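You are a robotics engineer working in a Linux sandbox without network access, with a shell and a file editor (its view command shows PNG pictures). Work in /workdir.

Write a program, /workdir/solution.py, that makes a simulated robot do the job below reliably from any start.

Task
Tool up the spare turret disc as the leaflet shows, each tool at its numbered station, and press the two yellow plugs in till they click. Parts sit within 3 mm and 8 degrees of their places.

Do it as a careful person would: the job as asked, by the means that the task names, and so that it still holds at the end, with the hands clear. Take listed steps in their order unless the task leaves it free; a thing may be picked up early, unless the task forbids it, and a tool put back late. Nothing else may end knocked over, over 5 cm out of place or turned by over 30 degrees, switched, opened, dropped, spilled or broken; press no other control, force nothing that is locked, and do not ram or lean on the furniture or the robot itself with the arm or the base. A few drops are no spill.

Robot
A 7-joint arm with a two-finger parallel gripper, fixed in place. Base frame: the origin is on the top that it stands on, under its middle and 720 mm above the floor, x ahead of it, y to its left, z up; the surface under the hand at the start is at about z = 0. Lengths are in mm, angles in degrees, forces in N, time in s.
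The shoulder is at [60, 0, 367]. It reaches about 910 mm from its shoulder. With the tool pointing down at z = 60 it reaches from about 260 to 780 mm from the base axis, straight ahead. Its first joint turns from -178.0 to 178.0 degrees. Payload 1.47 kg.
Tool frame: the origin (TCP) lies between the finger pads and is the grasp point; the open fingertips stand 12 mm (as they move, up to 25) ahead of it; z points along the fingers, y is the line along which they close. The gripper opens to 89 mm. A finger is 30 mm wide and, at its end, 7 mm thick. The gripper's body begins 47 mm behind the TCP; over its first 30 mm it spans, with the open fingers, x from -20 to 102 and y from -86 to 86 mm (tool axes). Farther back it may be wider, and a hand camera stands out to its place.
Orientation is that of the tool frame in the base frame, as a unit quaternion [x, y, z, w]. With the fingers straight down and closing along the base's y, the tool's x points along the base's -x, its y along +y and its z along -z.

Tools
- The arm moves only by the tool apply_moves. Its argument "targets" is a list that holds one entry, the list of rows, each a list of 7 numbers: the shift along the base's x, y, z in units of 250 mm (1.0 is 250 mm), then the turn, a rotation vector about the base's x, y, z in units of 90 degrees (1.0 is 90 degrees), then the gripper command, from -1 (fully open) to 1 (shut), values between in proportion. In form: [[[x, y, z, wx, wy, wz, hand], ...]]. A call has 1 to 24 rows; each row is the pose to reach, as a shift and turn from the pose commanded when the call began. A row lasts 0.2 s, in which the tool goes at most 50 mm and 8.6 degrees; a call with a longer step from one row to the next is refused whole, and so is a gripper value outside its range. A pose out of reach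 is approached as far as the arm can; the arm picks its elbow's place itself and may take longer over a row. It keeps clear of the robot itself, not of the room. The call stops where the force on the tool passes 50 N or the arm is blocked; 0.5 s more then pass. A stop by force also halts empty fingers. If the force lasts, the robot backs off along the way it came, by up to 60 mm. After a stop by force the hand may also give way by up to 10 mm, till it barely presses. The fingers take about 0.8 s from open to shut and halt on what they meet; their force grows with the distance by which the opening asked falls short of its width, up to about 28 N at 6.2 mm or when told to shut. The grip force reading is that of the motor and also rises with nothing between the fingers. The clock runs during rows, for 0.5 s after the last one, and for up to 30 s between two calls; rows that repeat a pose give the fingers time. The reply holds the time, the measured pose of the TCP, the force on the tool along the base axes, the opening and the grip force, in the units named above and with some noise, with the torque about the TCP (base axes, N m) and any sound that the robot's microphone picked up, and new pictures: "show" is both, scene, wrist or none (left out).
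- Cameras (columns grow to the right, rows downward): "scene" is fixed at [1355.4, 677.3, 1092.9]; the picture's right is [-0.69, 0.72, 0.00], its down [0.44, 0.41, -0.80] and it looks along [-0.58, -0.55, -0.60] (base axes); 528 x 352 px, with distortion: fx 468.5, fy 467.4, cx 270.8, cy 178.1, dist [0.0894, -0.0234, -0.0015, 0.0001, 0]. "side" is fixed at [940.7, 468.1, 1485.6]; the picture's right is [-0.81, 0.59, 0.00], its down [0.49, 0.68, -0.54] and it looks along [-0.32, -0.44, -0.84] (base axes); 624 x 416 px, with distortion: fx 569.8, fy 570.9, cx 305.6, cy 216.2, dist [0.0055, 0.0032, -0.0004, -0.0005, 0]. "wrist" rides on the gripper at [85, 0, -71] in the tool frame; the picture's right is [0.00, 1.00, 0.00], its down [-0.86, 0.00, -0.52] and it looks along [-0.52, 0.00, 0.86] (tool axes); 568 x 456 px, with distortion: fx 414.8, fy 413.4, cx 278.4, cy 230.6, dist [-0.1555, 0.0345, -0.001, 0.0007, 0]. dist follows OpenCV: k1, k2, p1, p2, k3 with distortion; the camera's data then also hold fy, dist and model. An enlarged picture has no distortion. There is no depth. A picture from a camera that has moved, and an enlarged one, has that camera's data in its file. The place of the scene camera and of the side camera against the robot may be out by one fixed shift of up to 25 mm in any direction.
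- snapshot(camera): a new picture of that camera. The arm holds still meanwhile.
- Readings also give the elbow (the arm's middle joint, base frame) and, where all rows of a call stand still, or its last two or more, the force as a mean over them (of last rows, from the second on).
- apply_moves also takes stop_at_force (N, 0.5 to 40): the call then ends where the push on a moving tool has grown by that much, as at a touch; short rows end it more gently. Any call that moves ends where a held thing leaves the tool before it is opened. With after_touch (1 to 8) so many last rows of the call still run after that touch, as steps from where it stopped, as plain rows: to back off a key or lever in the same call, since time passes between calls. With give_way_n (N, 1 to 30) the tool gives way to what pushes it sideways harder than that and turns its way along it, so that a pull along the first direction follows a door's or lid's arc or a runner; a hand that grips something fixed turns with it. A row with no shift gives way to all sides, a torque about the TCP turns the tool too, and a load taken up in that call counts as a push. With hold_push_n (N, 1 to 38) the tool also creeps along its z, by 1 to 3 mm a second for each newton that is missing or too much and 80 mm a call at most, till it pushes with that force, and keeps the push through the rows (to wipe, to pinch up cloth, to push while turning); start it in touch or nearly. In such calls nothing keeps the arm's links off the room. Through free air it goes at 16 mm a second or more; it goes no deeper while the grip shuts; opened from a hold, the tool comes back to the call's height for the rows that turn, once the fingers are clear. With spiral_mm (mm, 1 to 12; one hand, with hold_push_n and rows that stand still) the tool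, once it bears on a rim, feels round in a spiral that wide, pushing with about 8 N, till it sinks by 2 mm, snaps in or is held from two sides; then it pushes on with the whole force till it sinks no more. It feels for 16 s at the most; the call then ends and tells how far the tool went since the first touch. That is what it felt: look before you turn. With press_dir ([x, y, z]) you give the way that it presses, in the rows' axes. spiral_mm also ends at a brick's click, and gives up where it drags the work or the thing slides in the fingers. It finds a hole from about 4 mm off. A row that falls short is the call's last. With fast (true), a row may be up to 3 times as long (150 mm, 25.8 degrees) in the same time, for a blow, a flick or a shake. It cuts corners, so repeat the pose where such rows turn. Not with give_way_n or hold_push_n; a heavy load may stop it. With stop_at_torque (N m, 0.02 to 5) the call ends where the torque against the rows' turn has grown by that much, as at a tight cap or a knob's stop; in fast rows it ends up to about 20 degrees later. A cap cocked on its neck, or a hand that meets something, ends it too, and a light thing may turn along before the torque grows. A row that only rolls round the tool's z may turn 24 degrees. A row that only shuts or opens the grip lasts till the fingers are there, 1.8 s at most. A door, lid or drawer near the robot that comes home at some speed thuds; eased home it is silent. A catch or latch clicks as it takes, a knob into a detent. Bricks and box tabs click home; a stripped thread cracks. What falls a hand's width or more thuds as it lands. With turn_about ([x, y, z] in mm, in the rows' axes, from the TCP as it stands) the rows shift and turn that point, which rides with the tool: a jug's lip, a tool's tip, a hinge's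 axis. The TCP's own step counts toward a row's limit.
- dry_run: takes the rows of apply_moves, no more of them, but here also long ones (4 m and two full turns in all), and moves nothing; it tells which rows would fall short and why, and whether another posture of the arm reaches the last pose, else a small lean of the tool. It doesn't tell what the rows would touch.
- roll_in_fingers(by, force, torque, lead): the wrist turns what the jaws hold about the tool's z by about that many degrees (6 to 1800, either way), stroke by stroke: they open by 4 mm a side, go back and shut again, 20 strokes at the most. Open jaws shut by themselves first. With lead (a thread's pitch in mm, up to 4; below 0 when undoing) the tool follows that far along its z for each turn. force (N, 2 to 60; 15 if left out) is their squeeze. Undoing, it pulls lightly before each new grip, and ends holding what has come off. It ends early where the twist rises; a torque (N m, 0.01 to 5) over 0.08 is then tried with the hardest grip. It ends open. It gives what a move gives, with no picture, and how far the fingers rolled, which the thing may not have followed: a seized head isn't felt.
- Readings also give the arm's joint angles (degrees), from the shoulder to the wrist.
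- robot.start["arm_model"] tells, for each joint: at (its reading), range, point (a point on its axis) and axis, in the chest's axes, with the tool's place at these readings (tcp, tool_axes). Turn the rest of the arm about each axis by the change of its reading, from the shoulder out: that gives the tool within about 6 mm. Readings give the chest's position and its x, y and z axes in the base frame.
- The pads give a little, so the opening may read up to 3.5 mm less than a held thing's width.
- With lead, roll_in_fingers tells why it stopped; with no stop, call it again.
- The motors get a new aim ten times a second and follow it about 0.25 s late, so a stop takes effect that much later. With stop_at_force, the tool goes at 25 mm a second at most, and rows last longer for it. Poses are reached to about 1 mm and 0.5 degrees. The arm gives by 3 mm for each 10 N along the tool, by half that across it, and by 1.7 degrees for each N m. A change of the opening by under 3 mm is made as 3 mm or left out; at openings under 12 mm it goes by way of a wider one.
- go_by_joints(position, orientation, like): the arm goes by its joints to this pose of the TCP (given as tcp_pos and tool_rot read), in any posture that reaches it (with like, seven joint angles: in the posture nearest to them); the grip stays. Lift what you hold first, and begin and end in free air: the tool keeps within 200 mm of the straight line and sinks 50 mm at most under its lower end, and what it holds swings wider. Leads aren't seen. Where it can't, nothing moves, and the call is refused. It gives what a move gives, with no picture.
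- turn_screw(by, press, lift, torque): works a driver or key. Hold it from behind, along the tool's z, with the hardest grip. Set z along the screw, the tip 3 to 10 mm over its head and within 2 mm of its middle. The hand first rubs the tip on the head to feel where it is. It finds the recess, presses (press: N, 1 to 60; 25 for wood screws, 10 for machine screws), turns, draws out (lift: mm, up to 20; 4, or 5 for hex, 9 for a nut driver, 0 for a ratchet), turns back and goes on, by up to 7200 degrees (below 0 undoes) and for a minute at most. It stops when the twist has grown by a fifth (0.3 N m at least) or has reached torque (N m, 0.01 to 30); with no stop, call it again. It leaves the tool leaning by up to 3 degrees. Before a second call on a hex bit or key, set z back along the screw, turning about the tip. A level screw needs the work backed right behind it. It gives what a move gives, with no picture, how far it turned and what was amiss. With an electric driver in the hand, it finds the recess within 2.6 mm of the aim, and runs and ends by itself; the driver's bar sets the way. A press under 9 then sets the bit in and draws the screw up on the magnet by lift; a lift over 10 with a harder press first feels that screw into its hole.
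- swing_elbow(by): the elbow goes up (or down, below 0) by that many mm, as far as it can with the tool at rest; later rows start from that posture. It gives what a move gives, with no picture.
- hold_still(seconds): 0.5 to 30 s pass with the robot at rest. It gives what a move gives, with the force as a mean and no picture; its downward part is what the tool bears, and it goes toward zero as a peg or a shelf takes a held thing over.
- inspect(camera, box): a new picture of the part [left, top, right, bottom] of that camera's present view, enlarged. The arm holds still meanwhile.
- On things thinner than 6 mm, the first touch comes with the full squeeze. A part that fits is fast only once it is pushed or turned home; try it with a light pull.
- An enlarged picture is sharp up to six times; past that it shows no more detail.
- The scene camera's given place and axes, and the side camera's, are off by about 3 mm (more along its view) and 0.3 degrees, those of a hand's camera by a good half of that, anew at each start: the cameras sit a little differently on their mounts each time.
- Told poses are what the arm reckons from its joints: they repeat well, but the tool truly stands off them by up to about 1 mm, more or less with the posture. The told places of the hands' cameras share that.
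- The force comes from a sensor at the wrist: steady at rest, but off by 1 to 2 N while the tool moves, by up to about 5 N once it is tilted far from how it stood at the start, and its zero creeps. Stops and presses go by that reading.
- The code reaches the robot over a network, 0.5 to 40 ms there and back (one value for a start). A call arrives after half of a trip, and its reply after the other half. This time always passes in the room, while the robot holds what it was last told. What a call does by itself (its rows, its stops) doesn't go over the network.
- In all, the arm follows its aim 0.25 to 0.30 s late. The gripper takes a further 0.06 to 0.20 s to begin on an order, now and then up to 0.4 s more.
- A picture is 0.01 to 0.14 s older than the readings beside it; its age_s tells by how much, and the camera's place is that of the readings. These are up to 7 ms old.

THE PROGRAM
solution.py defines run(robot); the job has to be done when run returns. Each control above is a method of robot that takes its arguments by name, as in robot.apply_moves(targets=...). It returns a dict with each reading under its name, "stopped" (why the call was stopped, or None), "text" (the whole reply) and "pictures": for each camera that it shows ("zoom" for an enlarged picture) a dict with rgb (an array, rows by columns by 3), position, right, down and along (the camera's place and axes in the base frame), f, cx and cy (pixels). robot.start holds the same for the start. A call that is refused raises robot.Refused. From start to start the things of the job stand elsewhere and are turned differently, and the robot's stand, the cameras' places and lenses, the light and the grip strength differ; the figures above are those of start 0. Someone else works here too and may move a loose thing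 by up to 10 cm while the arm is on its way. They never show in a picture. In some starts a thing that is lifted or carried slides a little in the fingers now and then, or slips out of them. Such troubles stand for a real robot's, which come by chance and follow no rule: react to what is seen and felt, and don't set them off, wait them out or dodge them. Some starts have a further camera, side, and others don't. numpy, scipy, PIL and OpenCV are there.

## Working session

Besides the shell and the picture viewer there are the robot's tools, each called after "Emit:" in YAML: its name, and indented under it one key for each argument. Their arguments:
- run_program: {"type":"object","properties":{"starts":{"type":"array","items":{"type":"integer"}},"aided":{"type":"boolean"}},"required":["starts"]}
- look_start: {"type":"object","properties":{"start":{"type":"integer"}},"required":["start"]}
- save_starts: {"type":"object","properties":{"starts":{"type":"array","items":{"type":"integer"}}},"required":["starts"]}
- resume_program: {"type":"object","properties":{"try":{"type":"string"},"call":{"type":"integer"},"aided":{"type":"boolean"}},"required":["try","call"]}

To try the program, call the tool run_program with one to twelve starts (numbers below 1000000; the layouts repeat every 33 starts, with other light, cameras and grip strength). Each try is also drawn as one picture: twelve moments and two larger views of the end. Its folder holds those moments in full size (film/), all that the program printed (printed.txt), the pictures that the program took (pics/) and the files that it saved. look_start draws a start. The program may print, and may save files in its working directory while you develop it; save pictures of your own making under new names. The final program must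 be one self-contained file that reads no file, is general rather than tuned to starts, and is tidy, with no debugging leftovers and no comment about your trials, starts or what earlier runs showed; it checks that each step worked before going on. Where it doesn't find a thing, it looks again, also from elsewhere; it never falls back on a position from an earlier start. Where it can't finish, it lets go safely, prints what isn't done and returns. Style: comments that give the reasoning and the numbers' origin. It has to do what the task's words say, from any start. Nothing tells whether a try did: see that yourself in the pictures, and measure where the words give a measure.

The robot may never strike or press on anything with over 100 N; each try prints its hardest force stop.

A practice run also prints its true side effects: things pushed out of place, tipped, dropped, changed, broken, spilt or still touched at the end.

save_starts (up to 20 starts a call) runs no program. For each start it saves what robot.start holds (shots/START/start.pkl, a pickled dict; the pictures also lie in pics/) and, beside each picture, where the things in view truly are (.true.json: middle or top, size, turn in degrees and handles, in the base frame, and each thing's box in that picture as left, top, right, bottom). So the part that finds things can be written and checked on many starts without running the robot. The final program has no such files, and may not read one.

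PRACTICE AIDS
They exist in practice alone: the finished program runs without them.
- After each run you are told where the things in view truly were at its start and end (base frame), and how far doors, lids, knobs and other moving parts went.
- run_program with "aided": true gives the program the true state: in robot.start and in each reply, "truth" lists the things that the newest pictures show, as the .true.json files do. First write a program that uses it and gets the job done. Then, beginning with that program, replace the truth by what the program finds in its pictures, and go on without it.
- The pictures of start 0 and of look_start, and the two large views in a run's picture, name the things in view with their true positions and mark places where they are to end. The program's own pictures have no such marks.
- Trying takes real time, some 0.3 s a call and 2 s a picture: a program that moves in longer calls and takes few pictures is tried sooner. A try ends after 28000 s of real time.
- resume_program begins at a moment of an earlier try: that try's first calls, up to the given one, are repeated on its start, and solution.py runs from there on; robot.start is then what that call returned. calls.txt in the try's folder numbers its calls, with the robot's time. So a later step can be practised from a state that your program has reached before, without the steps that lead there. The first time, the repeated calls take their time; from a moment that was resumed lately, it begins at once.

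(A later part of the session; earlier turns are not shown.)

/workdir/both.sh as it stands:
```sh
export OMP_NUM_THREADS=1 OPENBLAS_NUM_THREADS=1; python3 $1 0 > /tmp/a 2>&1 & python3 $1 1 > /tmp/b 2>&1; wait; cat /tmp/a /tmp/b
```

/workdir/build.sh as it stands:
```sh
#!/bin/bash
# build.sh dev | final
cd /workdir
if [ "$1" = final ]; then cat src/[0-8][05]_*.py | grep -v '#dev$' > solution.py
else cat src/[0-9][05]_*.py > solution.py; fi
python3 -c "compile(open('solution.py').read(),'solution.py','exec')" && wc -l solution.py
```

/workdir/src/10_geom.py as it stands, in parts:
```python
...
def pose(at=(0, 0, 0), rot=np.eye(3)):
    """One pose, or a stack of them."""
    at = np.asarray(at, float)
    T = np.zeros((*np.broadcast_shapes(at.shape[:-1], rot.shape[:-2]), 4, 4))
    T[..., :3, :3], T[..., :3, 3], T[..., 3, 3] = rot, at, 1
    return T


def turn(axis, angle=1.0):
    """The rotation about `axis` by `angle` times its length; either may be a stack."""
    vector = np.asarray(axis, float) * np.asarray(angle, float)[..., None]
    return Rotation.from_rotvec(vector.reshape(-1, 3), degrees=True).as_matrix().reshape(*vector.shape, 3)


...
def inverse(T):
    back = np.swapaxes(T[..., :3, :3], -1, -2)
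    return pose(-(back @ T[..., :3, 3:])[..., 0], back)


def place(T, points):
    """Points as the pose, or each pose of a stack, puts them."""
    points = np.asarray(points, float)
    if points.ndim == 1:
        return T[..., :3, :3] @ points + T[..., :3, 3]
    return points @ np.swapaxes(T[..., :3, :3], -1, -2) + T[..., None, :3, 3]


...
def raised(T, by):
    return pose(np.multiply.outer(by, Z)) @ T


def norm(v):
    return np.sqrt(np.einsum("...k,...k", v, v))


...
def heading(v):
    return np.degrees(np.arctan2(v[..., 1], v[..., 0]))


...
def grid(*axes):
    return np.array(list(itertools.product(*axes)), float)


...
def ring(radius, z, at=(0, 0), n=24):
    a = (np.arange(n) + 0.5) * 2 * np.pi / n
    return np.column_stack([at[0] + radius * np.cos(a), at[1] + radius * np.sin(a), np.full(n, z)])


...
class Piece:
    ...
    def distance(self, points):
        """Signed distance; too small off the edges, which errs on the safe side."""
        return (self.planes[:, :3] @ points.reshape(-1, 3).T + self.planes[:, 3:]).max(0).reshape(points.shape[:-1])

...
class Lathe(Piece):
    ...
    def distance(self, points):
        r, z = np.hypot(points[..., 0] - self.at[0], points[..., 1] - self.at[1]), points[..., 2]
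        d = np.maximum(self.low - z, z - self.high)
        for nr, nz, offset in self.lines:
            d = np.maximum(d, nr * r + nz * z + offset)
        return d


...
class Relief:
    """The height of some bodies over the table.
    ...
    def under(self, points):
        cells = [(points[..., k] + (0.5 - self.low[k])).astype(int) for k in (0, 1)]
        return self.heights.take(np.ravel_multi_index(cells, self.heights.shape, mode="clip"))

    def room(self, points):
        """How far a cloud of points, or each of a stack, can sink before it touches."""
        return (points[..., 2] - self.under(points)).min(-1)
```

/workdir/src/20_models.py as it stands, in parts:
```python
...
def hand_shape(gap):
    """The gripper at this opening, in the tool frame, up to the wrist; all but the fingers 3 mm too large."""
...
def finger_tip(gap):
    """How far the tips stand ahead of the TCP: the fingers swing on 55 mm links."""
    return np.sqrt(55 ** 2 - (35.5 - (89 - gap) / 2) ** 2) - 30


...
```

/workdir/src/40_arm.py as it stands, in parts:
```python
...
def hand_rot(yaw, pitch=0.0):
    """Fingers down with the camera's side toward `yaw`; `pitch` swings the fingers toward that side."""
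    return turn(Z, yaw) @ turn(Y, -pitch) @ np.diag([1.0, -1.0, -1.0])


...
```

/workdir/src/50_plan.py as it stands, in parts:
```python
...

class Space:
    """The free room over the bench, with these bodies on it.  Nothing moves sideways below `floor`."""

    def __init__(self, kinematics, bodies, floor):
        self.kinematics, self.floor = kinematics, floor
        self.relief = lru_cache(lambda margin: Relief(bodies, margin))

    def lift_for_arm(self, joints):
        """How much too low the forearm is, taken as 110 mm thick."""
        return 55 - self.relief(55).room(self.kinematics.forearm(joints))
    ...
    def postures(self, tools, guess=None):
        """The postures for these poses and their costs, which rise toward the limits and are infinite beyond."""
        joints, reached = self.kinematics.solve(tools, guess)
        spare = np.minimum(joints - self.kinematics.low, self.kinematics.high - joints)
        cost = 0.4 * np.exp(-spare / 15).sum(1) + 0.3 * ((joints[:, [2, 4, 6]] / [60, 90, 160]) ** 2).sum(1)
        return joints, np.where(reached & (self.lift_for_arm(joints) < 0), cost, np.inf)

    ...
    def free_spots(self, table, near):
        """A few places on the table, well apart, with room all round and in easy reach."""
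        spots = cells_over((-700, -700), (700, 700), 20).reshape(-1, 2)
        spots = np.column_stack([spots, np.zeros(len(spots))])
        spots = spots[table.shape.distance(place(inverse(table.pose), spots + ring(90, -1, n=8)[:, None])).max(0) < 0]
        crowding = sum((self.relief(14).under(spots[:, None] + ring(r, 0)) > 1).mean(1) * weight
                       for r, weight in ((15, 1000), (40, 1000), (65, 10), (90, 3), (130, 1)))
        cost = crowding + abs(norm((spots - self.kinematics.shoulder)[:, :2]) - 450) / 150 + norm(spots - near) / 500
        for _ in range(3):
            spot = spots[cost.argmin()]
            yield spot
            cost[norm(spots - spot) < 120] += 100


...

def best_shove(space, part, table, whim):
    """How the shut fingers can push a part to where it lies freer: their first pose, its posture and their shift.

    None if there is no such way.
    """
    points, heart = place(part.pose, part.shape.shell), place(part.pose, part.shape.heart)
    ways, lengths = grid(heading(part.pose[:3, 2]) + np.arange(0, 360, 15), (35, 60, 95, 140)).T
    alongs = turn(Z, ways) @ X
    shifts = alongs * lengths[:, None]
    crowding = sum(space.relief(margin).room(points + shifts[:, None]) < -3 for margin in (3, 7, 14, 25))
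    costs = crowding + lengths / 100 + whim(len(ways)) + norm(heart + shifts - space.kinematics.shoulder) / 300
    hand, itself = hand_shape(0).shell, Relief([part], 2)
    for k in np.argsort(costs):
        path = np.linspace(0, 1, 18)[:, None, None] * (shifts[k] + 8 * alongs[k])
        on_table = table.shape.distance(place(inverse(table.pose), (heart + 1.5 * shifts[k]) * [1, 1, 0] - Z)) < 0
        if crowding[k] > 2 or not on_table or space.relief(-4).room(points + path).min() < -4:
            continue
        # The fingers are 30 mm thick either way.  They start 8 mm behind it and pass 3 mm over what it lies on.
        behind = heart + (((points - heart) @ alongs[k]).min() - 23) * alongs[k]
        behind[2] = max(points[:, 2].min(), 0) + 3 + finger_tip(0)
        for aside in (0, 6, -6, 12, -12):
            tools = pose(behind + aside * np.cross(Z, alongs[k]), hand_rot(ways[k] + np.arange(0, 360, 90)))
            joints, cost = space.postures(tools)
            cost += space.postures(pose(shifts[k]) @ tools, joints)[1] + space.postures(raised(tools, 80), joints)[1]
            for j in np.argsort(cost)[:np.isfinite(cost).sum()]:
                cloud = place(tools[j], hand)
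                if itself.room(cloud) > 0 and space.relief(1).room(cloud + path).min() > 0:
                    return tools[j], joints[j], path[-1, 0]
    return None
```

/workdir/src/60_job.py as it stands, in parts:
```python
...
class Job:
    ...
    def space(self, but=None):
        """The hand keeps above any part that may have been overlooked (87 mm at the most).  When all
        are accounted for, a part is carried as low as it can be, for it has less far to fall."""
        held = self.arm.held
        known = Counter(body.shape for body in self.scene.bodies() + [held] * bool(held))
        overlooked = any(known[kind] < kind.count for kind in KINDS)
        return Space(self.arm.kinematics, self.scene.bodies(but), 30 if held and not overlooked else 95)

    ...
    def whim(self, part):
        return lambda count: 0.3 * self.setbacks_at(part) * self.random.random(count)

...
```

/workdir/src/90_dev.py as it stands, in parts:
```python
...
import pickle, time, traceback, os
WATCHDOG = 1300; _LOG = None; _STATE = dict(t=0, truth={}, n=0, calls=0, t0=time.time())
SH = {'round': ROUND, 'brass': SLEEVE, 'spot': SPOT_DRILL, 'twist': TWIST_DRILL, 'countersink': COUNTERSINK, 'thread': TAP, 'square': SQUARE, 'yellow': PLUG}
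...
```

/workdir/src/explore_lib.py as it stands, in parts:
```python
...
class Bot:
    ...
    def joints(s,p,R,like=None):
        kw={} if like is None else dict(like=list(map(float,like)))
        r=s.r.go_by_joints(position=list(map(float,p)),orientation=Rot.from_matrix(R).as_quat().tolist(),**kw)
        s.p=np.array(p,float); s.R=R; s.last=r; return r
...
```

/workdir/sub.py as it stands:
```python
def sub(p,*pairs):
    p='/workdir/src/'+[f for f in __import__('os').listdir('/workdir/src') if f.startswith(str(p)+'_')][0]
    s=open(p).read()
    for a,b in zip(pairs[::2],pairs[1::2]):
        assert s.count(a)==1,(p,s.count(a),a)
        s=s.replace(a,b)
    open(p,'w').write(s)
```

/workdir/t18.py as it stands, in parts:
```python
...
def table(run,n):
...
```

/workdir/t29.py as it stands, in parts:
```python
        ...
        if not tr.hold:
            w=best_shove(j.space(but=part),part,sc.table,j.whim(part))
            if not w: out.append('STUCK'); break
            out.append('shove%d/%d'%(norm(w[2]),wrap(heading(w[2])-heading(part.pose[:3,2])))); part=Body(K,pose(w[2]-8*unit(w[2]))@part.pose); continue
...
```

```bash
cd /workdir && grep -n "class Relief" -A48 src/*.py | cut -d- -f3- | head -80; cat src/20_models.py
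```

```text
src/10_geom.py:318:class Relief:
    """The height of some bodies over the table.

    Near things the hand only ever moves straight up and down, so whatever is above it is clear all the way.
    """

    def __init__(self, bodies, margin=0):
        patches = [body.patch(margin) for body in bodies if body.shape.corners[:, 2].max() > 0]  # all but the table
        bounds = np.array([end for patch, low in patches for end in (low, low + patch.shape)] or [(0, 0)])
        self.low = bounds.min(0) - 1  # a rim of bare table stands for all that lies outside
        self.heights = np.zeros(bounds.max(0) + 1 - self.low, np.float32)
        for patch, low in patches:
            there = self.heights[tuple(map(slice, low - self.low, low - self.low + patch.shape))]
            np.maximum(there, patch, out=there)

    def under(self, points):
        cells = [(points[..., k] + (0.5 - self.low[k])).astype(int) for k in (0, 1)]
        return self.heights.take(np.ravel_multi_index(cells, self.heights.shape, mode="clip"))

    def room(self, points):
        """How far a cloud of points, or each of a stack, can sink before it touches."""
        return (points[..., 2] - self.under(points)).min(-1)


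# -------------------------------------------------- what the things look like

# Each finish as mean and spread of its colour against the table's wood (see Picture.colours):
# first as it looks when lit from above, then in shade or on a side that mirrors the table.
FINISHES = {
    "wood": [((0.0, 0.0, 0.0), (0.13, 0.02, 0.03)), ((-0.35, 0.01, -0.02), (0.22, 0.045, 0.045))],
    "alu": [((0.42, -0.19, -0.3), (0.13, 0.04, 0.025))],
    "aluside": [((-0.3, -0.13, -0.2), (0.2, 0.07, 0.06))],
    "paper": [((0.28, -0.14, -0.23), (0.15, 0.02, 0.02)), ((-0.3, -0.16, -0.24), (0.45, 0.06, 0.06))],
    "orange": [((0.0, 0.31, 0.2), (0.11, 0.08, 0.08)), ((-0.7, 0.42, 0.35), (0.28, 0.1, 0.13))],
    "slate": [((-0.14, -0.25, -0.34), (0.12, 0.025, 0.02))],
    "iron": [((-0.45, -0.33, -0.36), (0.18, 0.04, 0.03)), ((0.2, -0.2, -0.31), (0.25, 0.04, 0.03))],
    "hole": [((-1.1, 0.1, 0.0), (0.28, 0.35, 0.35))],
    "black": [((-0.65, -0.21, -0.31), (0.32, 0.035, 0.03)), ((-1.05, -0.05, -0.14), (0.16, 0.09, 0.07))],
    "steel": [((0.0, -0.21, -0.3), (0.3, 0.04, 0.03)), ((-0.4, -0.09, -0.14), (0.17, 0.055, 0.05)),
              ((-0.3, -0.05, -0.06), (0.12, 0.04, 0.05))],
    "brass": [((0.08, -0.01, 0.45), (0.2, 0.06, 0.15)), ((-0.62, 0.11, 0.58), (0.22, 0.09, 0.17))],
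    "yellow": [((0.1, -0.06, 0.55), (0.13, 0.06, 0.17)), ((-0.3, 0.05, 1.0), (0.25, 0.07, 0.3))],
    "any": [],
}
PAINT = {name: k for k, name in enumerate(FINISHES)}

# All sizes below were measured with the hand's camera and by touch.

DISC_TOP = 50.0
STATION_RADIUS, PIN_RADIUS, NUMBER_RADIUS = 90.0, 107.0, 53.0


def on_disc(station, radius=STATION_RADIUS):
    """Stations count anticlockwise from the disc's x axis."""
    return turn(Z, 45 * (station - 1)) @ (radius, 0, DISC_TOP)


DISC = Shape([block((-114, 114), (-114, 114), (0, 8), "iron"),
              Piece([ring(135, z, n=8) for z in (8, DISC_TOP)], ["aluside", "aluside", "alu"]),
              Lathe([(36.3, DISC_TOP), (36.3, 54.2)], "alu")],
             [Mark(on_disc(k), 8.8, "any", 30) for k in range(1, 9)]
             + [Mark(on_disc(k, PIN_RADIUS), 3.5, "any", 10) for k in (2, 6)], step=6)
HOLDER_RACK = Shape([block((-128, 128), (-75.5, 75.5), (0, 36), "orange")],
                    [Mark((x, y, 36), 9, "hole", 30) for x in (-99, -33, 33, 99) for y in (-40, 40)]
                    + [Mark((x, 57 * np.sign(x), 36), 3.5, "any", 10) for x in (-99, -33, 33, 99)], step=6)
TOOL_RACK = Shape([block((-108, 108), (-62, 62), (0, 32), ["any", "any", "slate"])],
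                  [Mark((x, y, 32), r, "hole", 26.5) for x in (-84, -28, 28, 84) for y, r in ((-36, 6.8), (36, 10.8))],
                  step=6)


def sign_board(half_width, foot, back, top, depth, toe):
    """A printed board that faces along y and leans back, with the room that its stand takes."""
    xs = (-half_width, half_width)
    return Shape([Piece([rectangle(xs, (-3, 0), foot), rectangle(xs, (-back - 3, -back), top)], "paper"),
                  Piece([rectangle(xs, (-depth, -4), 0), rectangle(xs, (-back - 5, -back - 4), top - 2)], "any"),
                  block(xs, (-depth, toe), (0, min(foot, 6)), "any")], step=8)


LEAFLET = sign_board(210, 1, 152, 265, 193, 0)
TOOL_LIST = sign_board(125, 26, 107, 230, 118, 20)

# The plate that the arm stands on, the arm's foot and the mast behind it, in the base frame.
MOUNT = Shape([block((-148, 139), (-134, 221), (0, 102), "any"), Lathe([(66, 100), (66, 400)], "any", (60, 0)),
               Lathe([(50, 100), (50, 400)], "any", (-100, 170))])


@dataclass(eq=False)
class Hold:
    """Two opposite sides that the pads can take, with points half-way between the places that they touch."""
    axis: np.ndarray
    width: float
    points: np.ndarray


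def round_hold(radius, low, high):
    return Hold(Y, 2 * radius, grid([0], [0], np.arange(low + 0.5, high)))


def end_hold(length, radius):
    return Hold(Z, length, ring(radius, length / 2))


class Kind(Shape):
    """A kind of loose part.  Its origin is at its foot and z runs along its axis.

    `rests` are the directions that point up when it lies or leans, as (tilt from z, heading).
    `twins` are the turns that leave its bulk as it was: end for end or, for a block, those of a cube.
    """

    def __init__(self, name, paint, pieces, marks=(), *, holds, rests, count=1, turned=True):
        super().__init__(pieces, marks)
        self.name, self.paint, self.holds, self.count, self.turned = name, paint, holds, count, turned
        self.rests = [swing(turn(Z, toward) @ turn(Y, tilt) @ Z, Z) for tilt, toward in [(0, 0), *rests]]
        self.length = self.corners[:, 2].max()
        points, _, paints, _ = self.skin
        self.heart = points[paints == PAINT[paint]].mean(0)
        turns = turn(X, [180]) if turned else Rotation.create_group("O").as_matrix()
        self.twins = pose(self.heart, turns[turns.trace(axis1=1, axis2=2) < 2.9]) @ pose(-self.heart)

    def oddness(self, poses):
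        """The share of its evidence that a pose forfeits: most parts stand upright, and few are between rests."""
        off = angle_between(poses[:, None, 2, :3], np.array(self.rests)[:, 2]) if not self.turned else abs(
            angle_between(poses[:, None, 2, :3], Z) - angle_between(np.array(self.rests)[:, 2], Z))
        return 0.06 * (off[:, 0] > 20) + np.minimum(off.min(1), 10) / 200


def drill(name, paint, length, point):
    return Kind(name, paint, [Lathe([(5, 0), (6, 1), (6, length - point), (0.3, length)], paint)],
                holds=[round_hold(6, 1, length - point)], rests=[(90, 0)])


SHANK = Lathe([(6.5, 0), (8, 1.5), (8, 30)], "steel")
PLUG = Kind("plug", "yellow",
            [Lathe([(7, 0), (8, 1), (8, 14)], "yellow"), Lathe([(16, 14), (16, 18)], "yellow"),
             Lathe([(9, 18), (9, 33), (8, 34)], "yellow")],
            holds=[round_hold(9, 18, 33), round_hold(16, 14, 18), round_hold(8, 1, 14), end_hold(34, 6)],
            rests=[(60, 0), (115, 0), (180, 0)], count=2)
SQUARE = Kind("square holder", "black",
              [SHANK, block((-20, 22), (-18, 18), (30, 64), "black"), Lathe([(3, 22), (3, 30)], "steel", (17, 0)),
               block((22, 44.5), (-5.8, 5.8), (50, 62), "steel"),
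               prism([(35, 0), (42.5, -4.5), (50, 0), (42.5, 4.5)], 62, 65, "brass")],
              [Mark((x, 0, 64), 4.2, "steel") for x in (-9.5, 9.5)],
              holds=[Hold(Y, 36, grid(range(-19, 22, 4), [0], range(31, 64, 4))),
                     Hold(X, 42, grid([1], range(-16, 17, 4), range(31, 64, 4))), end_hold(64, 5)],
              rests=[(90, 0), (90, 90), (90, -90), (54, 180), (55, 153), (55, -153), (180, 0)],
              count=2, turned=False)
ROUND = Kind("round holder", "black",
             [SHANK, Lathe([(20, 30), (20, 62.5), (18.5, 64)], ["black", "black", "steel", "black"])],
             [Mark((0, 0, 64), 11.8, "steel"), Mark((0, 0, 64), 10.3, "black", 28)],
             holds=[round_hold(20, 30, 62), round_hold(8, 2, 30), end_hold(64, 5)],
             rests=[(40, 0), (90, 0), (180, 0)], count=4)
SLEEVE = Kind("sleeve", "brass",
              [Lathe([(9, 0), (10, 1), (10, 26)], "brass"), Lathe([(14, 26), (14, 37), (13, 38)], "brass")],
              [Mark((0, 0, 38), 6.6, "hole", 40)],
              holds=[round_hold(14, 26, 37), round_hold(10, 1, 26), end_hold(38, 8)],
              rests=[(81, 0), (180, 0)], count=4)
COUNTERSINK = Kind("countersink", "steel",
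                   [Lathe([(5, 0), (6, 1), (6, 64)], "steel"),
                    Lathe([(6, 64), (12.5, 67), (12.5, 73), (0.3, 87)], "steel")],
                   holds=[round_hold(12.5, 67, 73), round_hold(6, 1, 64)], rests=[(84, 0)])
SPOT_DRILL = drill("spot drill", "steel", 79, 6)
TAP = Kind("thread tap", "black",
           [Lathe([(5, 0), (6, 1), (6, 65)], "black"), Lathe([(4.8, 65), (4.8, 76)], "black"),
            Lathe([(6, 76), (6, 98), (4.5, 102)], "black")],
           holds=[round_hold(6, 1, 98)], rests=[(90, 0)])
TWIST_DRILL = drill("twist drill", "brass", 121, 4)
KINDS = [PLUG, SQUARE, ROUND, SLEEVE, COUNTERSINK, SPOT_DRILL, TAP, TWIST_DRILL]


@lru_cache
def hand_shape(gap):
    """The gripper at this opening, in the tool frame, up to the wrist; all but the fingers 3 mm too large."""
    tip = finger_tip(gap)
    inner, closed = gap / 2, 89 - gap
    knuckle_y, knuckle_z = 86 - 0.35 * closed, -68 + 0.38 * closed
    pieces = [block((-28, 28), (-54, 54), (-75, -44), "any"), block((-40, 40), (-54, 54), (-155, -72), "any"),
              Piece([ring(47, z, n=8) for z in (-290, -155)], "any"), block((-59, -32), (-25, 25), (-121, -77), "any"),
              block((72, 111), (-16, 16), (-102, -62), "any"), block((35, 88), (-16, 16), (-128, -82), "any")]
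    for side in (1, -1):
        def span(a, b):
            return sorted((side * a, side * b))
        pieces += [block((-15, 15), span(inner, inner + 7), (tip - 38, tip), "any"),
                   block((-11, 11), span(inner + 7, inner + 14.5), (tip - 50, tip - 8), "any"),
                   Piece([rectangle((-14, 14), span(20, knuckle_y), knuckle_z - 8),
                          rectangle((-14, 14), span(inner + 3, inner + 20), tip - 38)], "any")]
    return Shape(pieces)


def finger_tip(gap):
    """How far the tips stand ahead of the TCP: the fingers swing on 55 mm links."""
    return np.sqrt(55 ** 2 - (35.5 - (89 - gap) / 2) ** 2) - 30


def open_pads():
    """The pads of the open hand, in the tool frame; all is masked but the two edges that stand against the bench."""
    pieces = []
    for side in (1, -1):
        pieces += [block((-14.6, 15), sorted((side * 44.5, side * 46)), (-25, 10.85), "black"),
                   block((-14.59, 15), sorted((side * 45, side * 52)), (-34, 10.84), "any"),
                   block((10, 17), sorted((side * 43, side * 52)), (-34, 13), "any"),
                   block((-17, 17), sorted((side * 43, side * 52)), (-34, -19), "any")]
    return Shape(pieces, step=1.5)
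```

```bash
cd /workdir
python3 - <<'E'
from sub import sub
sub(50, '''    ways, lengths = grid(heading(part.pose[:3, 2]) + np.arange(0, 360, 15), (35, 60, 95, 140)).T
    alongs = turn(Z, ways) @ X
    shifts = alongs * lengths[:, None]
    crowding = sum(space.relief(margin).room(points + shifts[:, None]) < -3 for margin in (3, 7, 14, 25))
    costs = crowding + lengths / 100 + whim(len(ways)) + norm(heart + shifts - space.kinematics.shoulder) / 300
''','''    ways, lengths = grid(heading(part.pose[:3, 2]) + np.arange(0, 360, 15), (0, 35, 60, 95, 140, 190)).T
    alongs = turn(Z, ways) @ X
    shifts = alongs * lengths[:, None]
    ends = points + shifts[:, None]
    crowding = sum((space.relief(margin).under(ends) > ends[..., 2] + 3).mean(1) for margin in (7, 14, 25))
    costs = 2 * crowding + lengths / 100 + whim(len(ways)) + norm(heart + shifts - space.kinematics.shoulder) / 300
''',
'''        if crowding[k] > 2 or not on_table or space.relief(-4).room(points + path).min() < -4:
            continue
''','''        if crowding[k] > 0.6 * crowding[0] or not lengths[k] or not on_table or space.relief(-4).room(points + path).min() < -4:
            WHY[0 if crowding[k] > 0.6 * crowding[0] else 1 if not on_table else 2] += 1
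            continue
''',
'''                if itself.room(cloud) > 0 and space.relief(1).room(cloud + path).min() > 0:
                    return tools[j], joints[j], path[-1, 0]
''','''                WHY[3 if itself.room(cloud) <= 0 else 4] += 1
                if itself.room(cloud) > 0 and space.relief(1).room(cloud + path).min() > 0:
                    return tools[j], joints[j], path[-1, 0]
''',
'def best_shove(', 'WHY = Counter()\ndef best_shove(')
E
sed -i "s/if not w: out.append('STUCK'); break/if not w: out.append('STUCK%s'%dict(WHY)); break/; s/            w=best_shove(/            WHY.clear(); w=best_shove(/" t29.py
grep -n "def patch" -A22 src/10_geom.py; N=6 bash both.sh t29.py
```

```text
297:    def patch(self, margin):
298-        """Its height on a 1 mm grid, widened by `margin` (narrowed if below 0), and that grid's first cell."""
299-        if 0 not in self.patches:
300-            corners = place(self.pose, self.shape.corners)[:, :2]
301-            low, high = np.floor(corners.min(0)).astype(int), np.ceil(corners.max(0)).astype(int) + 1
302-            sky = 1000.0
303-            starts = place(inverse(self.pose), np.dstack([*np.mgrid[low[0]:high[0], low[1]:high[1]], np.full(high - low, sky)]))
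304-            down = -self.pose[2, :3]
305-            fall = np.concatenate([np.min([piece.cast(some, down)[0] for piece in self.shape.pieces], axis=0)
306-                                   for some in in_lots(starts.reshape(-1, 3), 4000)]).reshape(high - low).clip(max=sky)
307-            heights = sky - fall
308-            for mark in self.shape.marks:
309-                heights[mark.covers(starts + fall[..., None] * down)] -= mark.depth
310-            self.patches[0] = heights.astype(np.float32), low
311-        if margin not in self.patches:
312-            (heights, low), pad = self.patches[0], abs(margin)
313-            brush = cv2.getStructuringElement(cv2.MORPH_ELLIPSE, (2 * pad + 1,) * 2)
314-            self.patches[margin] = (cv2.dilate if margin > 0 else cv2.erode)(np.pad(heights, pad), brush), low - pad
315-        return self.patches[margin]
316-
317-
318-class Relief:
319-    """The height of some bodies over the table.
31 sleeve TOOL_RACK [  78. -174.] r174 table T81 38(2.3) 28(3.7) 4s
31 spot d LEAFLET [ 353. -519.] r596 table T89 12(1.4) 12(4.7) 1s
31 round  DISC [ 335. -424.] r505 table T89 64(0.7) 40(2.5) 2s
31 spot d DISC [ 412. -149.] r382 shove198/180 table T89 12(1.8) 12(4.7) 5s
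31 twist  MOUNT [146.  66.] r109 STUCK{1: 25, 0: 87} 3s
31 thread LEAFLET [ 533. -537.] r715 STUCK{4: 24, 2: 3, 0: 92} 4s
5 twist  TOOL_RACK [307. -76.] r258 STUCK{4: 199, 2: 18, 0: 94} 3s
5 thread HOLDER_RACK [636. 236.] r622 shove148/0 table T89 12(4.3) 12(4.5) 5s
5 counte TOOL_RACK [282.   6.] r222 STUCK{2: 11, 4: 20, 0: 124} 1s
5 round  TOOL_RACK [ 210. -190.] r242 table T89 64(1.5) 40(2.4) 2s
5 twist  HOLDER_RACK [501. 336.] r554 shove198/0 table T89 12(2.5) 12(4.1) 6s
5 thread MOUNT [ -58. -143.] r185 STUCK{1: 15, 0: 84, 2: 1} 3s
```

```bash
cd /workdir && python3 - <<'E'
s=open('src/50_plan.py').read()
i=s.index('WHY = Counter()')
s=s[:i]+'''def best_shove(space, part, table, whim):
    """How the shut fingers can push a part to where it lies freer: their first pose, its posture and their shift.

    None if there is no such way.
    """
    def crowding(clouds):
        return sum((space.relief(margin).under(clouds) > clouds[..., 2] + 3).mean(-1) for margin in (7, 14, 25))

    points, heart = place(part.pose, part.shape.shell), place(part.pose, part.shape.heart)
    ways, lengths = grid(heading(part.pose[:3, 2]) + np.arange(0, 360, 15), (35, 60, 95, 140, 190)).T
    alongs = turn(Z, ways) @ X
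    shifts = alongs * lengths[:, None]
    crowded = crowding(points + shifts[:, None])
    costs = 2 * crowded + lengths / 100 + whim(len(ways)) + norm(heart + shifts - space.kinematics.shoulder) / 300
    useful = (crowded <= 0.6 * crowding(points)) & is_on(table, heart + shifts + 50 * alongs)
    hand, itself = hand_shape(0).shell, Relief([part], 2)
    for k in sorted(np.flatnonzero(useful), key=costs.take):
        path = np.linspace(0, 1, 18)[:, None, None] * (shifts[k] + 8 * alongs[k])
        if space.relief(-4).room(points + path).min() < -4:
            continue
        # The fingers are 30 mm thick either way.  They start 8 mm behind it and pass 3 mm over what it lies on.
        behind = heart + (((points - heart) @ alongs[k]).min() - 23) * alongs[k]
        behind[2] = max(points[:, 2].min(), 0) + 3 + finger_tip(0)
        for aside in (0, 6, -6, 12, -12):
            tools = pose(behind + aside * np.cross(Z, alongs[k]), hand_rot(ways[k] + np.arange(0, 360, 90)))
            joints, cost = space.postures(tools)
            for further in (pose(shifts[k]) @ tools, raised(tools, 80)):
                cost += space.postures(further, joints)[1]
            for j in np.argsort(cost)[:np.isfinite(cost).sum()]:
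                cloud = place(tools[j], hand)
                if itself.room(cloud) > 0 and space.relief(1).room(cloud + path).min() > 0:
                    return tools[j], joints[j], path[-1, 0]
    return None
'''
s=s.replace('''        spots = spots[table.shape.distance(place(inverse(table.pose), spots + ring(90, -1, n=8)[:, None])).max(0) < 0]
''','''        spots = spots[is_on(table, spots + ring(90, 0, n=8)[:, None]).all(0)]
''')
s=s.replace('''class Space:
''','''def is_on(table, points):
    return table.shape.distance(place(inverse(table.pose), points * [1, 1, 0] - Z)) < 0


class Space:
''',1)
open('src/50_plan.py','w').write(s)
E
sed -i "s/WHY.clear(); //; s/'STUCK%s'%dict(WHY)/'STUCK'/" t29.py
N=6 bash both.sh t29.py; sed -i 's/WATCHDOG = 1300/WATCHDOG = 2200/' src/90_dev.py; ./build.sh dev
```

```text
31 sleeve TOOL_RACK [  78. -174.] r174 table T81 38(2.3) 28(3.7) 4s
31 spot d LEAFLET [ 353. -519.] r596 table T89 12(1.4) 12(4.7) 1s
31 round  DISC [ 335. -424.] r505 table T89 64(0.7) 40(2.5) 2s
31 spot d DISC [ 412. -149.] r382 shove198/180 table T89 12(1.8) 12(4.7) 5s
31 twist  MOUNT [146.  66.] r109 STUCK 2s
31 thread LEAFLET [ 533. -537.] r715 STUCK 3s
5 twist  TOOL_RACK [307. -76.] r258 STUCK 3s
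5 thread HOLDER_RACK [636. 236.] r622 shove148/0 table T89 12(4.3) 12(4.5) 6s
5 counte TOOL_RACK [282.   6.] r222 STUCK 1s
5 round  TOOL_RACK [ 210. -190.] r242 table T89 64(1.5) 40(2.4) 2s
5 twist  HOLDER_RACK [501. 336.] r554 shove198/0 table T89 12(2.5) 12(4.1) 6s
5 thread MOUNT [ -58. -143.] r185 STUCK 3s
2137 solution.py
```

```bash
cd /workdir && cat src/35_scene.py
```

```text
# ----------------------------------------------------------------- the scene

def find_table(pictures):
    """The table as the rectangle round the largest stretch of wood at z = 0."""
    cells = cells_over((-1200, -1200), (1200, 1200), 10)
    votes = np.zeros(cells.shape[:2])
    for picture in pictures:
        window = Window(picture, [Body(MOUNT, np.eye(4))])
        index, shows = window.look_up(place(inverse(picture.pose), np.dstack([cells, 0 * votes])))
        wooden = likelihoods(window.colours())[PAINT["wood"]] > 3
        votes += shows * np.where(wooden[index], 1, -0.4)
    wood = cv2.morphologyEx((votes > 0).astype(np.uint8), cv2.MORPH_OPEN, np.ones((4, 4)))
    count, labels, stats, _ = cv2.connectedComponentsWithStats(wood)
    if count < 2:
        return None
    top = np.isin(labels, 1 + np.flatnonzero(stats[1:, cv2.CC_STAT_AREA] > 0.15 * stats[1:, cv2.CC_STAT_AREA].max()))
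    (x, y), (length, width), angle = cv2.minAreaRect(cells[top].astype(np.float32))
    length, width = length / 2 - 30, width / 2 - 30  # short of the edges, where the floor shows
    slab = block((-length, length), (-width, width), (-30, 0), "wood")
    return Body(Shape([slab]), pose((x, y, 0), turn(Z, angle)))


def find_fixture(shape, plan, cells, pictures, bodies):
    """A large thing that stands flat on the table, sought round the broadest patches of its paint in a plan.

    Returns it, or None, and the share of its edges that match.
    """
    unexplained = np.maximum(plan, 0) * (Relief(bodies, 12).under(cells) < 1)
    x, y, yaw = grid(range(-90, 91, 30), range(-90, 91, 30), range(0, 360, 15)).T
    shifts = pose(np.column_stack([x, y, 0 * x]), turn(Z, yaw)) @ pose(-shape.middle)
    found = [(0, None, 0)]
    for spot in peaks(cv2.GaussianBlur(unexplained, (0, 0), 5), cells, 0.15)[:3]:
        about = np.array([*spot, shape.middle[2]])
        for _ in range(3):  # a patch may be broadest at one end, so the search moves on with what it finds
            windows, seeds = windows_on(pictures, bodies, about, shape.radius + 90), pose(about) @ shifts
            seeds = seeds[np.argsort(-evidence(shape, seeds, windows, 3)[0])[:10]]
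            T, total, agreement = climb(shape, seeds, windows, (12, 12, 0, 0, 0, 6))
            if agreement < 0.2:
                break
            body, matched, _ = fit_edges(Body(shape, T), windows, (8, 8, 0, 0, 0, 4), (14, 10, 8, 6, 4, 3, 2))
            found.append((total * matched, body, matched))
            if norm(body.middle - about) < 40:
                break
            about = body.middle
    return max(found, key=lambda f: f[0])[1:]


def read_numbers(disc, pictures):
    """The disc turned so that its x axis points to station 1, and the lead of that reading over the next.

    The printed numbers are compared with drawn ones.  All stand upright for someone at station 1.
    """
    size, scale = 48, 0.5
    drawn = np.zeros((8, size, size), np.uint8)
    for k, digit in enumerate(drawn):
        cv2.putText(digit, str(k + 1), (10, 39), cv2.FONT_HERSHEY_SIMPLEX, 1.45, 255, 4)
    drawn = cv2.GaussianBlur(np.hstack(drawn).astype(np.float32), (0, 0), 2)
    patch = np.dstack([*(np.mgrid[:size, :size] - size / 2) * scale, np.zeros((size, size))])
    spots = np.hstack([patch + on_disc(k, NUMBER_RADIUS) for k in range(1, 9)])
    turns = [disc.pose @ pose(rot=turn(Z, 45 * k)) for k in range(8)]
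    agreement = []
    for T in turns:
        views = [log_colours(cv2.remap(p.smooth, np.float32(p.pixels(place(T, spots))), None, cv2.INTER_LINEAR, None,
                                       cv2.BORDER_REPLICATE))[..., 0] - p.wood[0] for p in pictures]
        agreement.append(np.corrcoef(drawn.ravel(), -np.median(views, axis=0).ravel())[0, 1])
    return Body(DISC, turns[np.argmax(agreement)]), np.diff(np.sort(agreement))[-1]


def holes_of(bodies):
    """The middle and radius of each hole's mouth."""
    return [(place(b.pose, mark.at), mark.radius) for b in bodies for mark in b.shape.marks if mark.depth > 20]


def resting_poses(kind, spot, holes):
    """Groups of poses in which a part may lie round a spot: one for each way to rest, one for holes."""
    groups = []
    for rest in kind.rests:
        plain = kind.turned and abs(rest[2, 2]) > 0.99
        shifts = np.linspace(-10, 10, 7 if plain else 3)
        x, y, yaw = grid(shifts, shifts, [0] if plain else range(0, 360, 18)).T
        groups.append(pose(np.column_stack([x + spot[0], y + spot[1], 0 * x]), turn(Z, yaw) @ rest) @ pose(-kind.heart))
    return groups + [pose(mouth, turn(Z, np.arange(0, 360, 360 if kind.turned else 10)))
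                     for mouth, _ in holes if norm(mouth[:2] - spot[:2]) < 25]


def leaning_poses(kind, spot):
    """Poses of every slant round a spot, for a part that has fallen against something."""
    slants = turn(Z, heading(DIRECTIONS)) @ turn(Y, angle_between(DIRECTIONS, Z))
    x, y, roll = (grid((-9, 0, 9), (-9, 0, 9), [0]) if kind.turned else grid([0], [0], range(0, 360, 30))).T
    poses = pose(np.column_stack([x + spot[0], y + spot[1], 0 * x]), slants[:, None] @ turn(Z, roll))
    return poses.reshape(-1, 4, 4) @ pose(-kind.heart)


def can_stay(part, others):
    """Whether a part is inside nothing and has its weight over the places where it touches, give or take 5 mm."""
    points = place(part.pose, part.shape.shell)
    if part.pose[2, 2] > 0.9:  # it may stand in a hole, so it only must not float
        return Relief(others, -6).room(points) < 8
    gaps = np.min([other.shape.distance(place(inverse(other.pose), points)) for other in others], axis=0)
    touching = points[gaps < max(gaps.min(), 0) + 4, :2] - place(part.pose, part.shape.heart)[:2]
    return -5 < gaps.min() < 6 and (touching @ ring(1, 0)[:, :2].T).max(0).min() > -5


def sharpened(body, windows):
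    """The part fitted to the pictures' edges, and the share that match.  One nearly on end is taken to be quite so."""
    fitted, matched, _ = fit_edges(body, windows, (3, 3, 2, 4, 4, 5), (7, 5, 4, 3, 2))
    axis = fitted.pose[:3, 2]
    if abs(axis[2]) > np.cos(np.radians(3.5)):
        righting = np.concatenate([np.zeros(3), rotation_vector(swing(axis, Z * np.sign(axis[2])))])
        fitted = Body(body.shape, nudged(fitted.pose, fitted.middle, righting))
        fitted, matched, _ = fit_edges(fitted, windows, (2, 2, 1, 0, 0, 3), (3, 2, 2))
    return Body(body.shape, fitted.pose, body.agreement), matched


LOOK_ALIKES = {paint: paints for paints in (["brass", "yellow"], ["black", "steel"]) for paint in paints}


class Scene:
    """What is known of the bench: the fixtures, the loose parts, and the parts seated in the disc."""

    def __init__(self):
        self.fixtures, self.loose, self.seated = [Body(MOUNT, np.eye(4))], [], {}
        self.table = self.disc = None

    def firm(self):
        return [*self.fixtures, *[self.disc] * bool(self.disc), *self.seated.values()]

    def bodies(self, but=None):
        return [b for b in self.firm() + self.loose if b is not but]

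    def unseated(self, paints):
        """The kinds of these paints of which some may be loose."""
        seated = [body.shape for body in self.seated.values()]
        return [kind for kind in KINDS if kind.paint in paints and seated.count(kind) < kind.count]

    def windows(self, pictures, body, most=5):
        """Windows on a body, in which everything else is drawn."""
        return windows_on(pictures, self.bodies(but=body), body.middle, body.shape.radius + 20, most)

    def cells(self, step):
        corners = place(self.table.pose, self.table.shape.corners)
        return cells_over(corners.min(0) - 20, corners.max(0) + 20, step)

    def find_fixtures(self, pictures):
        """Looks for the table and the large things on it, and tells whether all were found."""
        self.fixtures, self.disc, self.table = self.fixtures[:1], None, find_table(pictures)
        if not self.table:
            return False
        self.fixtures.append(self.table)
        cells, wholes = self.cells(8), [Window(picture, self.fixtures) for picture in pictures]
        sought = [(DISC, "alu", 50), (HOLDER_RACK, "orange", 35), (TOOL_RACK, "slate", 35),
                  (LEAFLET, "paper", 110), (TOOL_LIST, "paper", 110)]
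        sure = True
        for shape, paint, height in sought:
            plan = plan_view(wholes, cells, [height], [paint])[0, 0]
            body, matched = find_fixture(shape, plan, cells, pictures, self.bodies())
            note("fixture", paint, matched, body and body.pose[:2, 3], body and heading(body.pose[:3, 0])) #dev
            sure &= matched > 0.25  # a right fit matches about half of the edges
            if shape is DISC:
                self.disc = body
            elif body:
                self.fixtures.append(body)
        return sure

    def refit_fixtures(self, pictures):
        for k, body in list(enumerate(self.fixtures))[2:]:
            self.fixtures[k] = fit_edges(body, self.windows(pictures, body), (3, 3, 0, 0, 0, 1))[0]

    def guesses(self, kinds, spot, windows, earlier):
        """The parts and poses that the colours at a spot speak for about equally, each with its evidence."""
        ground = Relief(self.firm(), -6)  # narrowed, so that a small error does not set a part on a hole's rim
        props = Relief(self.bodies())

        def settle(kind, poses):
            outside = np.vstack([kind.corners[::3], kind.skin[0][::4]])
            return raised(poses, -ground.room(place(poses, outside)))

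        def best_of(kind, poses, count):
            poses = settle(kind, poses)
            return poses[np.argsort(-evidence(kind, poses, windows, 3)[0])[:count]]

        def climbed(kind, seeds):
            T, total, agreement = climb(kind, seeds, windows, (3, 3, 0, 4, 4, 9), partial(settle, kind), kind.oddness)
            return total, Body(kind, T, agreement)

        def leading(found):
            return [(total, body) for total, body in found if total > max(0.8 * max(t for t, _ in found), 120)]

        found = []
        for kind in kinds:
            seeds = [best_of(kind, group, 2) for group in resting_poses(kind, spot, holes_of(self.firm()))]
            seeds = np.vstack(seeds + ([earlier.pose[None]] if earlier and earlier.shape is kind else []))
            upright = seeds[:, 2, 2] > 0.9
            found += [climbed(kind, seeds[upright]), climbed(kind, seeds[~upright])]
            if np.ptp(props.under(cells_over(spot - kind.radius, spot + kind.radius, 4))) > 5:
                found.append(climbed(kind, best_of(kind, leaning_poses(kind, spot), 6)))
        found = leading(found)
        return leading(found + [climbed(body.shape, best_of(body.shape, body.pose @ body.shape.twins, 5))
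                                for _, body in found if body.pose[2, 2] < 0.9 or not body.shape.turned])

    def identify(self, kinds, spot, windows, earlier=None):
        """The part that best explains what is at a spot, by colours and edges; None if nothing does."""
        best, least, guesses = None, 0, self.guesses(kinds, spot, windows, earlier)
        if earlier:
            agreement, area = agreement_of(earlier, windows)
            guesses.append((agreement * area, Body(earlier.shape, earlier.pose, agreement)))
        for total, body in guesses:
            # Shadows and dark sides can pass for a lying part, hardly for an upright one.
            enough = 0.06 if body.pose[2, 2] > 0.98 else 0.2
            views = sum(evidence(body.shape, body.pose[None], [window])[0][0] > 15 for window in windows)
            on_board = Relief(self.fixtures).under(body.middle) > 60  # print is no part
            if body.agreement > 1.4 * enough and (views > 1 or earlier) and not on_board:
                body, matched = sharpened(body, windows)
                body.note = total, body.agreement, matched #dev
                sure = matched > max(0.3, enough / body.agreement) and can_stay(body, self.bodies())
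                if sure and total * (0.6 + matched) > least:
                    best, least = body, total * (0.6 + matched)
        return best

    def find_parts(self, pictures, cells):
        """Adds the parts that these pictures show on a grid of places and that are not yet known.

        Plain paints come first; steel mirrors what is round it, so it is sought in what is left.
        """
        def likely(windows, cells):
            layers = plan_view(windows, cells, (10, 30, 50, 72), paints).max(0)
            return np.max([cv2.GaussianBlur(layer, (0, 0), 1.0) for layer in layers], axis=0)

        for paints, rivals in ((["brass", "yellow"], []), (["black"], ["steel"]), (["steel"], [])):
            if not self.unseated(paints):
                continue
            wholes = (Window(picture, self.bodies(), cells=300) for picture in pictures)
            for spot in peaks(likely(wholes, cells), cells, 0.15)[:16]:
                windows = windows_on(pictures, self.bodies(), np.array([*spot, 40]), 95)
                if windows and likely(windows, cells_over(spot - 8, spot + 9, 4)).max() > 0.15:
                    body = self.identify(self.unseated(paints + rivals), spot, windows)
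                    self.loose += [body] * bool(body)

    def revise(self, pictures, cells):
        """Brings what is known of a grid of places up to date with new pictures of it."""
        for earlier in [body for body in self.loose if norm(cells - body.middle[:2]).min() < 4]:
            windows = windows_on(pictures, self.bodies(but=earlier), earlier.middle, 85)
            if windows and agreement_of(earlier, windows)[1] > 250:
                self.loose.remove(earlier)
                body = self.identify(self.unseated(LOOK_ALIKES[earlier.shape.paint]), earlier.middle, windows, earlier)
                self.loose += [body] * bool(body)
        self.find_parts(pictures, cells)
```

Emit:
run_program:
  starts: [65]
  aided: true

```text
start 65: the program ran to its end; ended at 647 s after 382 calls; force stops 0; side effects: none; picture: runs/026_start65/film.png
truly, at the start (base frame, mm): round tool holder middle [612.0, -444.0, 32.0], turned -29.0 degrees; brass reducing sleeve middle [274.0, -90.0, 19.0], turned -173.0 degrees; spot drill middle [7.0, -286.0, 45.0], turned 180.0 degrees; round tool holder middle [658.0, -134.0, 32.0], turned -156.0 degrees; brass reducing sleeve middle [174.0, -367.0, 19.0], turned 34.0 degrees; twist drill middle [119.0, -286.0, 66.0], turned 180.0 degrees; round tool holder middle [339.0, -107.0, 32.0], turned -8.0 degrees; brass reducing sleeve middle [52.0, -360.0, 19.0], turned 67.0 degrees; countersink middle [19.0, -413.0, 44.0], turned -38.0 degrees; round tool holder middle [797.0, -396.0, 32.0], turned -45.0 degrees; brass reducing sleeve middle [-49.0, -214.0, 25.0], turned 180.0 degrees; thread tap middle [63.0, -286.0, 56.0], turned 180.0 degrees; square turning holder middle [486.0, -305.0,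 39.0], turned -90.0 degrees; square turning holder middle [432.0, -117.0, 18.0], turned -166.0 degrees; yellow blanking plug middle [618.0, -290.0, 39.0], turned 180.0 degrees; yellow blanking plug middle [684.0, -290.0, 39.0], turned 180.0 degrees
truly, at the end (base frame, mm): round tool holder middle [300.0, -190.0, 52.0], turned 0.0 degrees; brass reducing sleeve middle [390.0, -280.0, 77.0], turned 152.0 degrees; spot drill middle [299.0, -190.0, 96.0], turned -90.0 degrees; round tool holder middle [300.0, -370.0, 52.0], turned -136.0 degrees; brass reducing sleeve middle [299.0, -370.0, 77.0], turned 107.0 degrees; twist drill middle [210.0, -280.0, 117.0], turned -167.0 degrees; round tool holder middle [210.0, -280.0, 52.0], turned -42.0 degrees; brass reducing sleeve middle [210.0, -280.0, 77.0], turned 100.0 degrees; countersink middle [299.0, -369.0, 100.0], turned -3.0 degrees; round tool holder middle [390.0, -280.0, 52.0], turned 145.0 degrees; brass reducing sleeve middle [300.0, -190.0, 77.0], turned -106.0 degrees; thread tap middle [390.0, -280.0, 107.0], turned 175.0 degrees; square turning holder middle [226.0, -206.0, 53.0], turned 135.0 degrees; square turning holder middle [374.0, -354.0, 53.0], turned -45.0 degrees; yellow blanking plug middle [236.0, -344.0, 53.0], turned 151.0 degrees; yellow blanking plug middle [364.0, -217.0, 53.0], turned 173.0 degrees
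The disc is tooled up.
```

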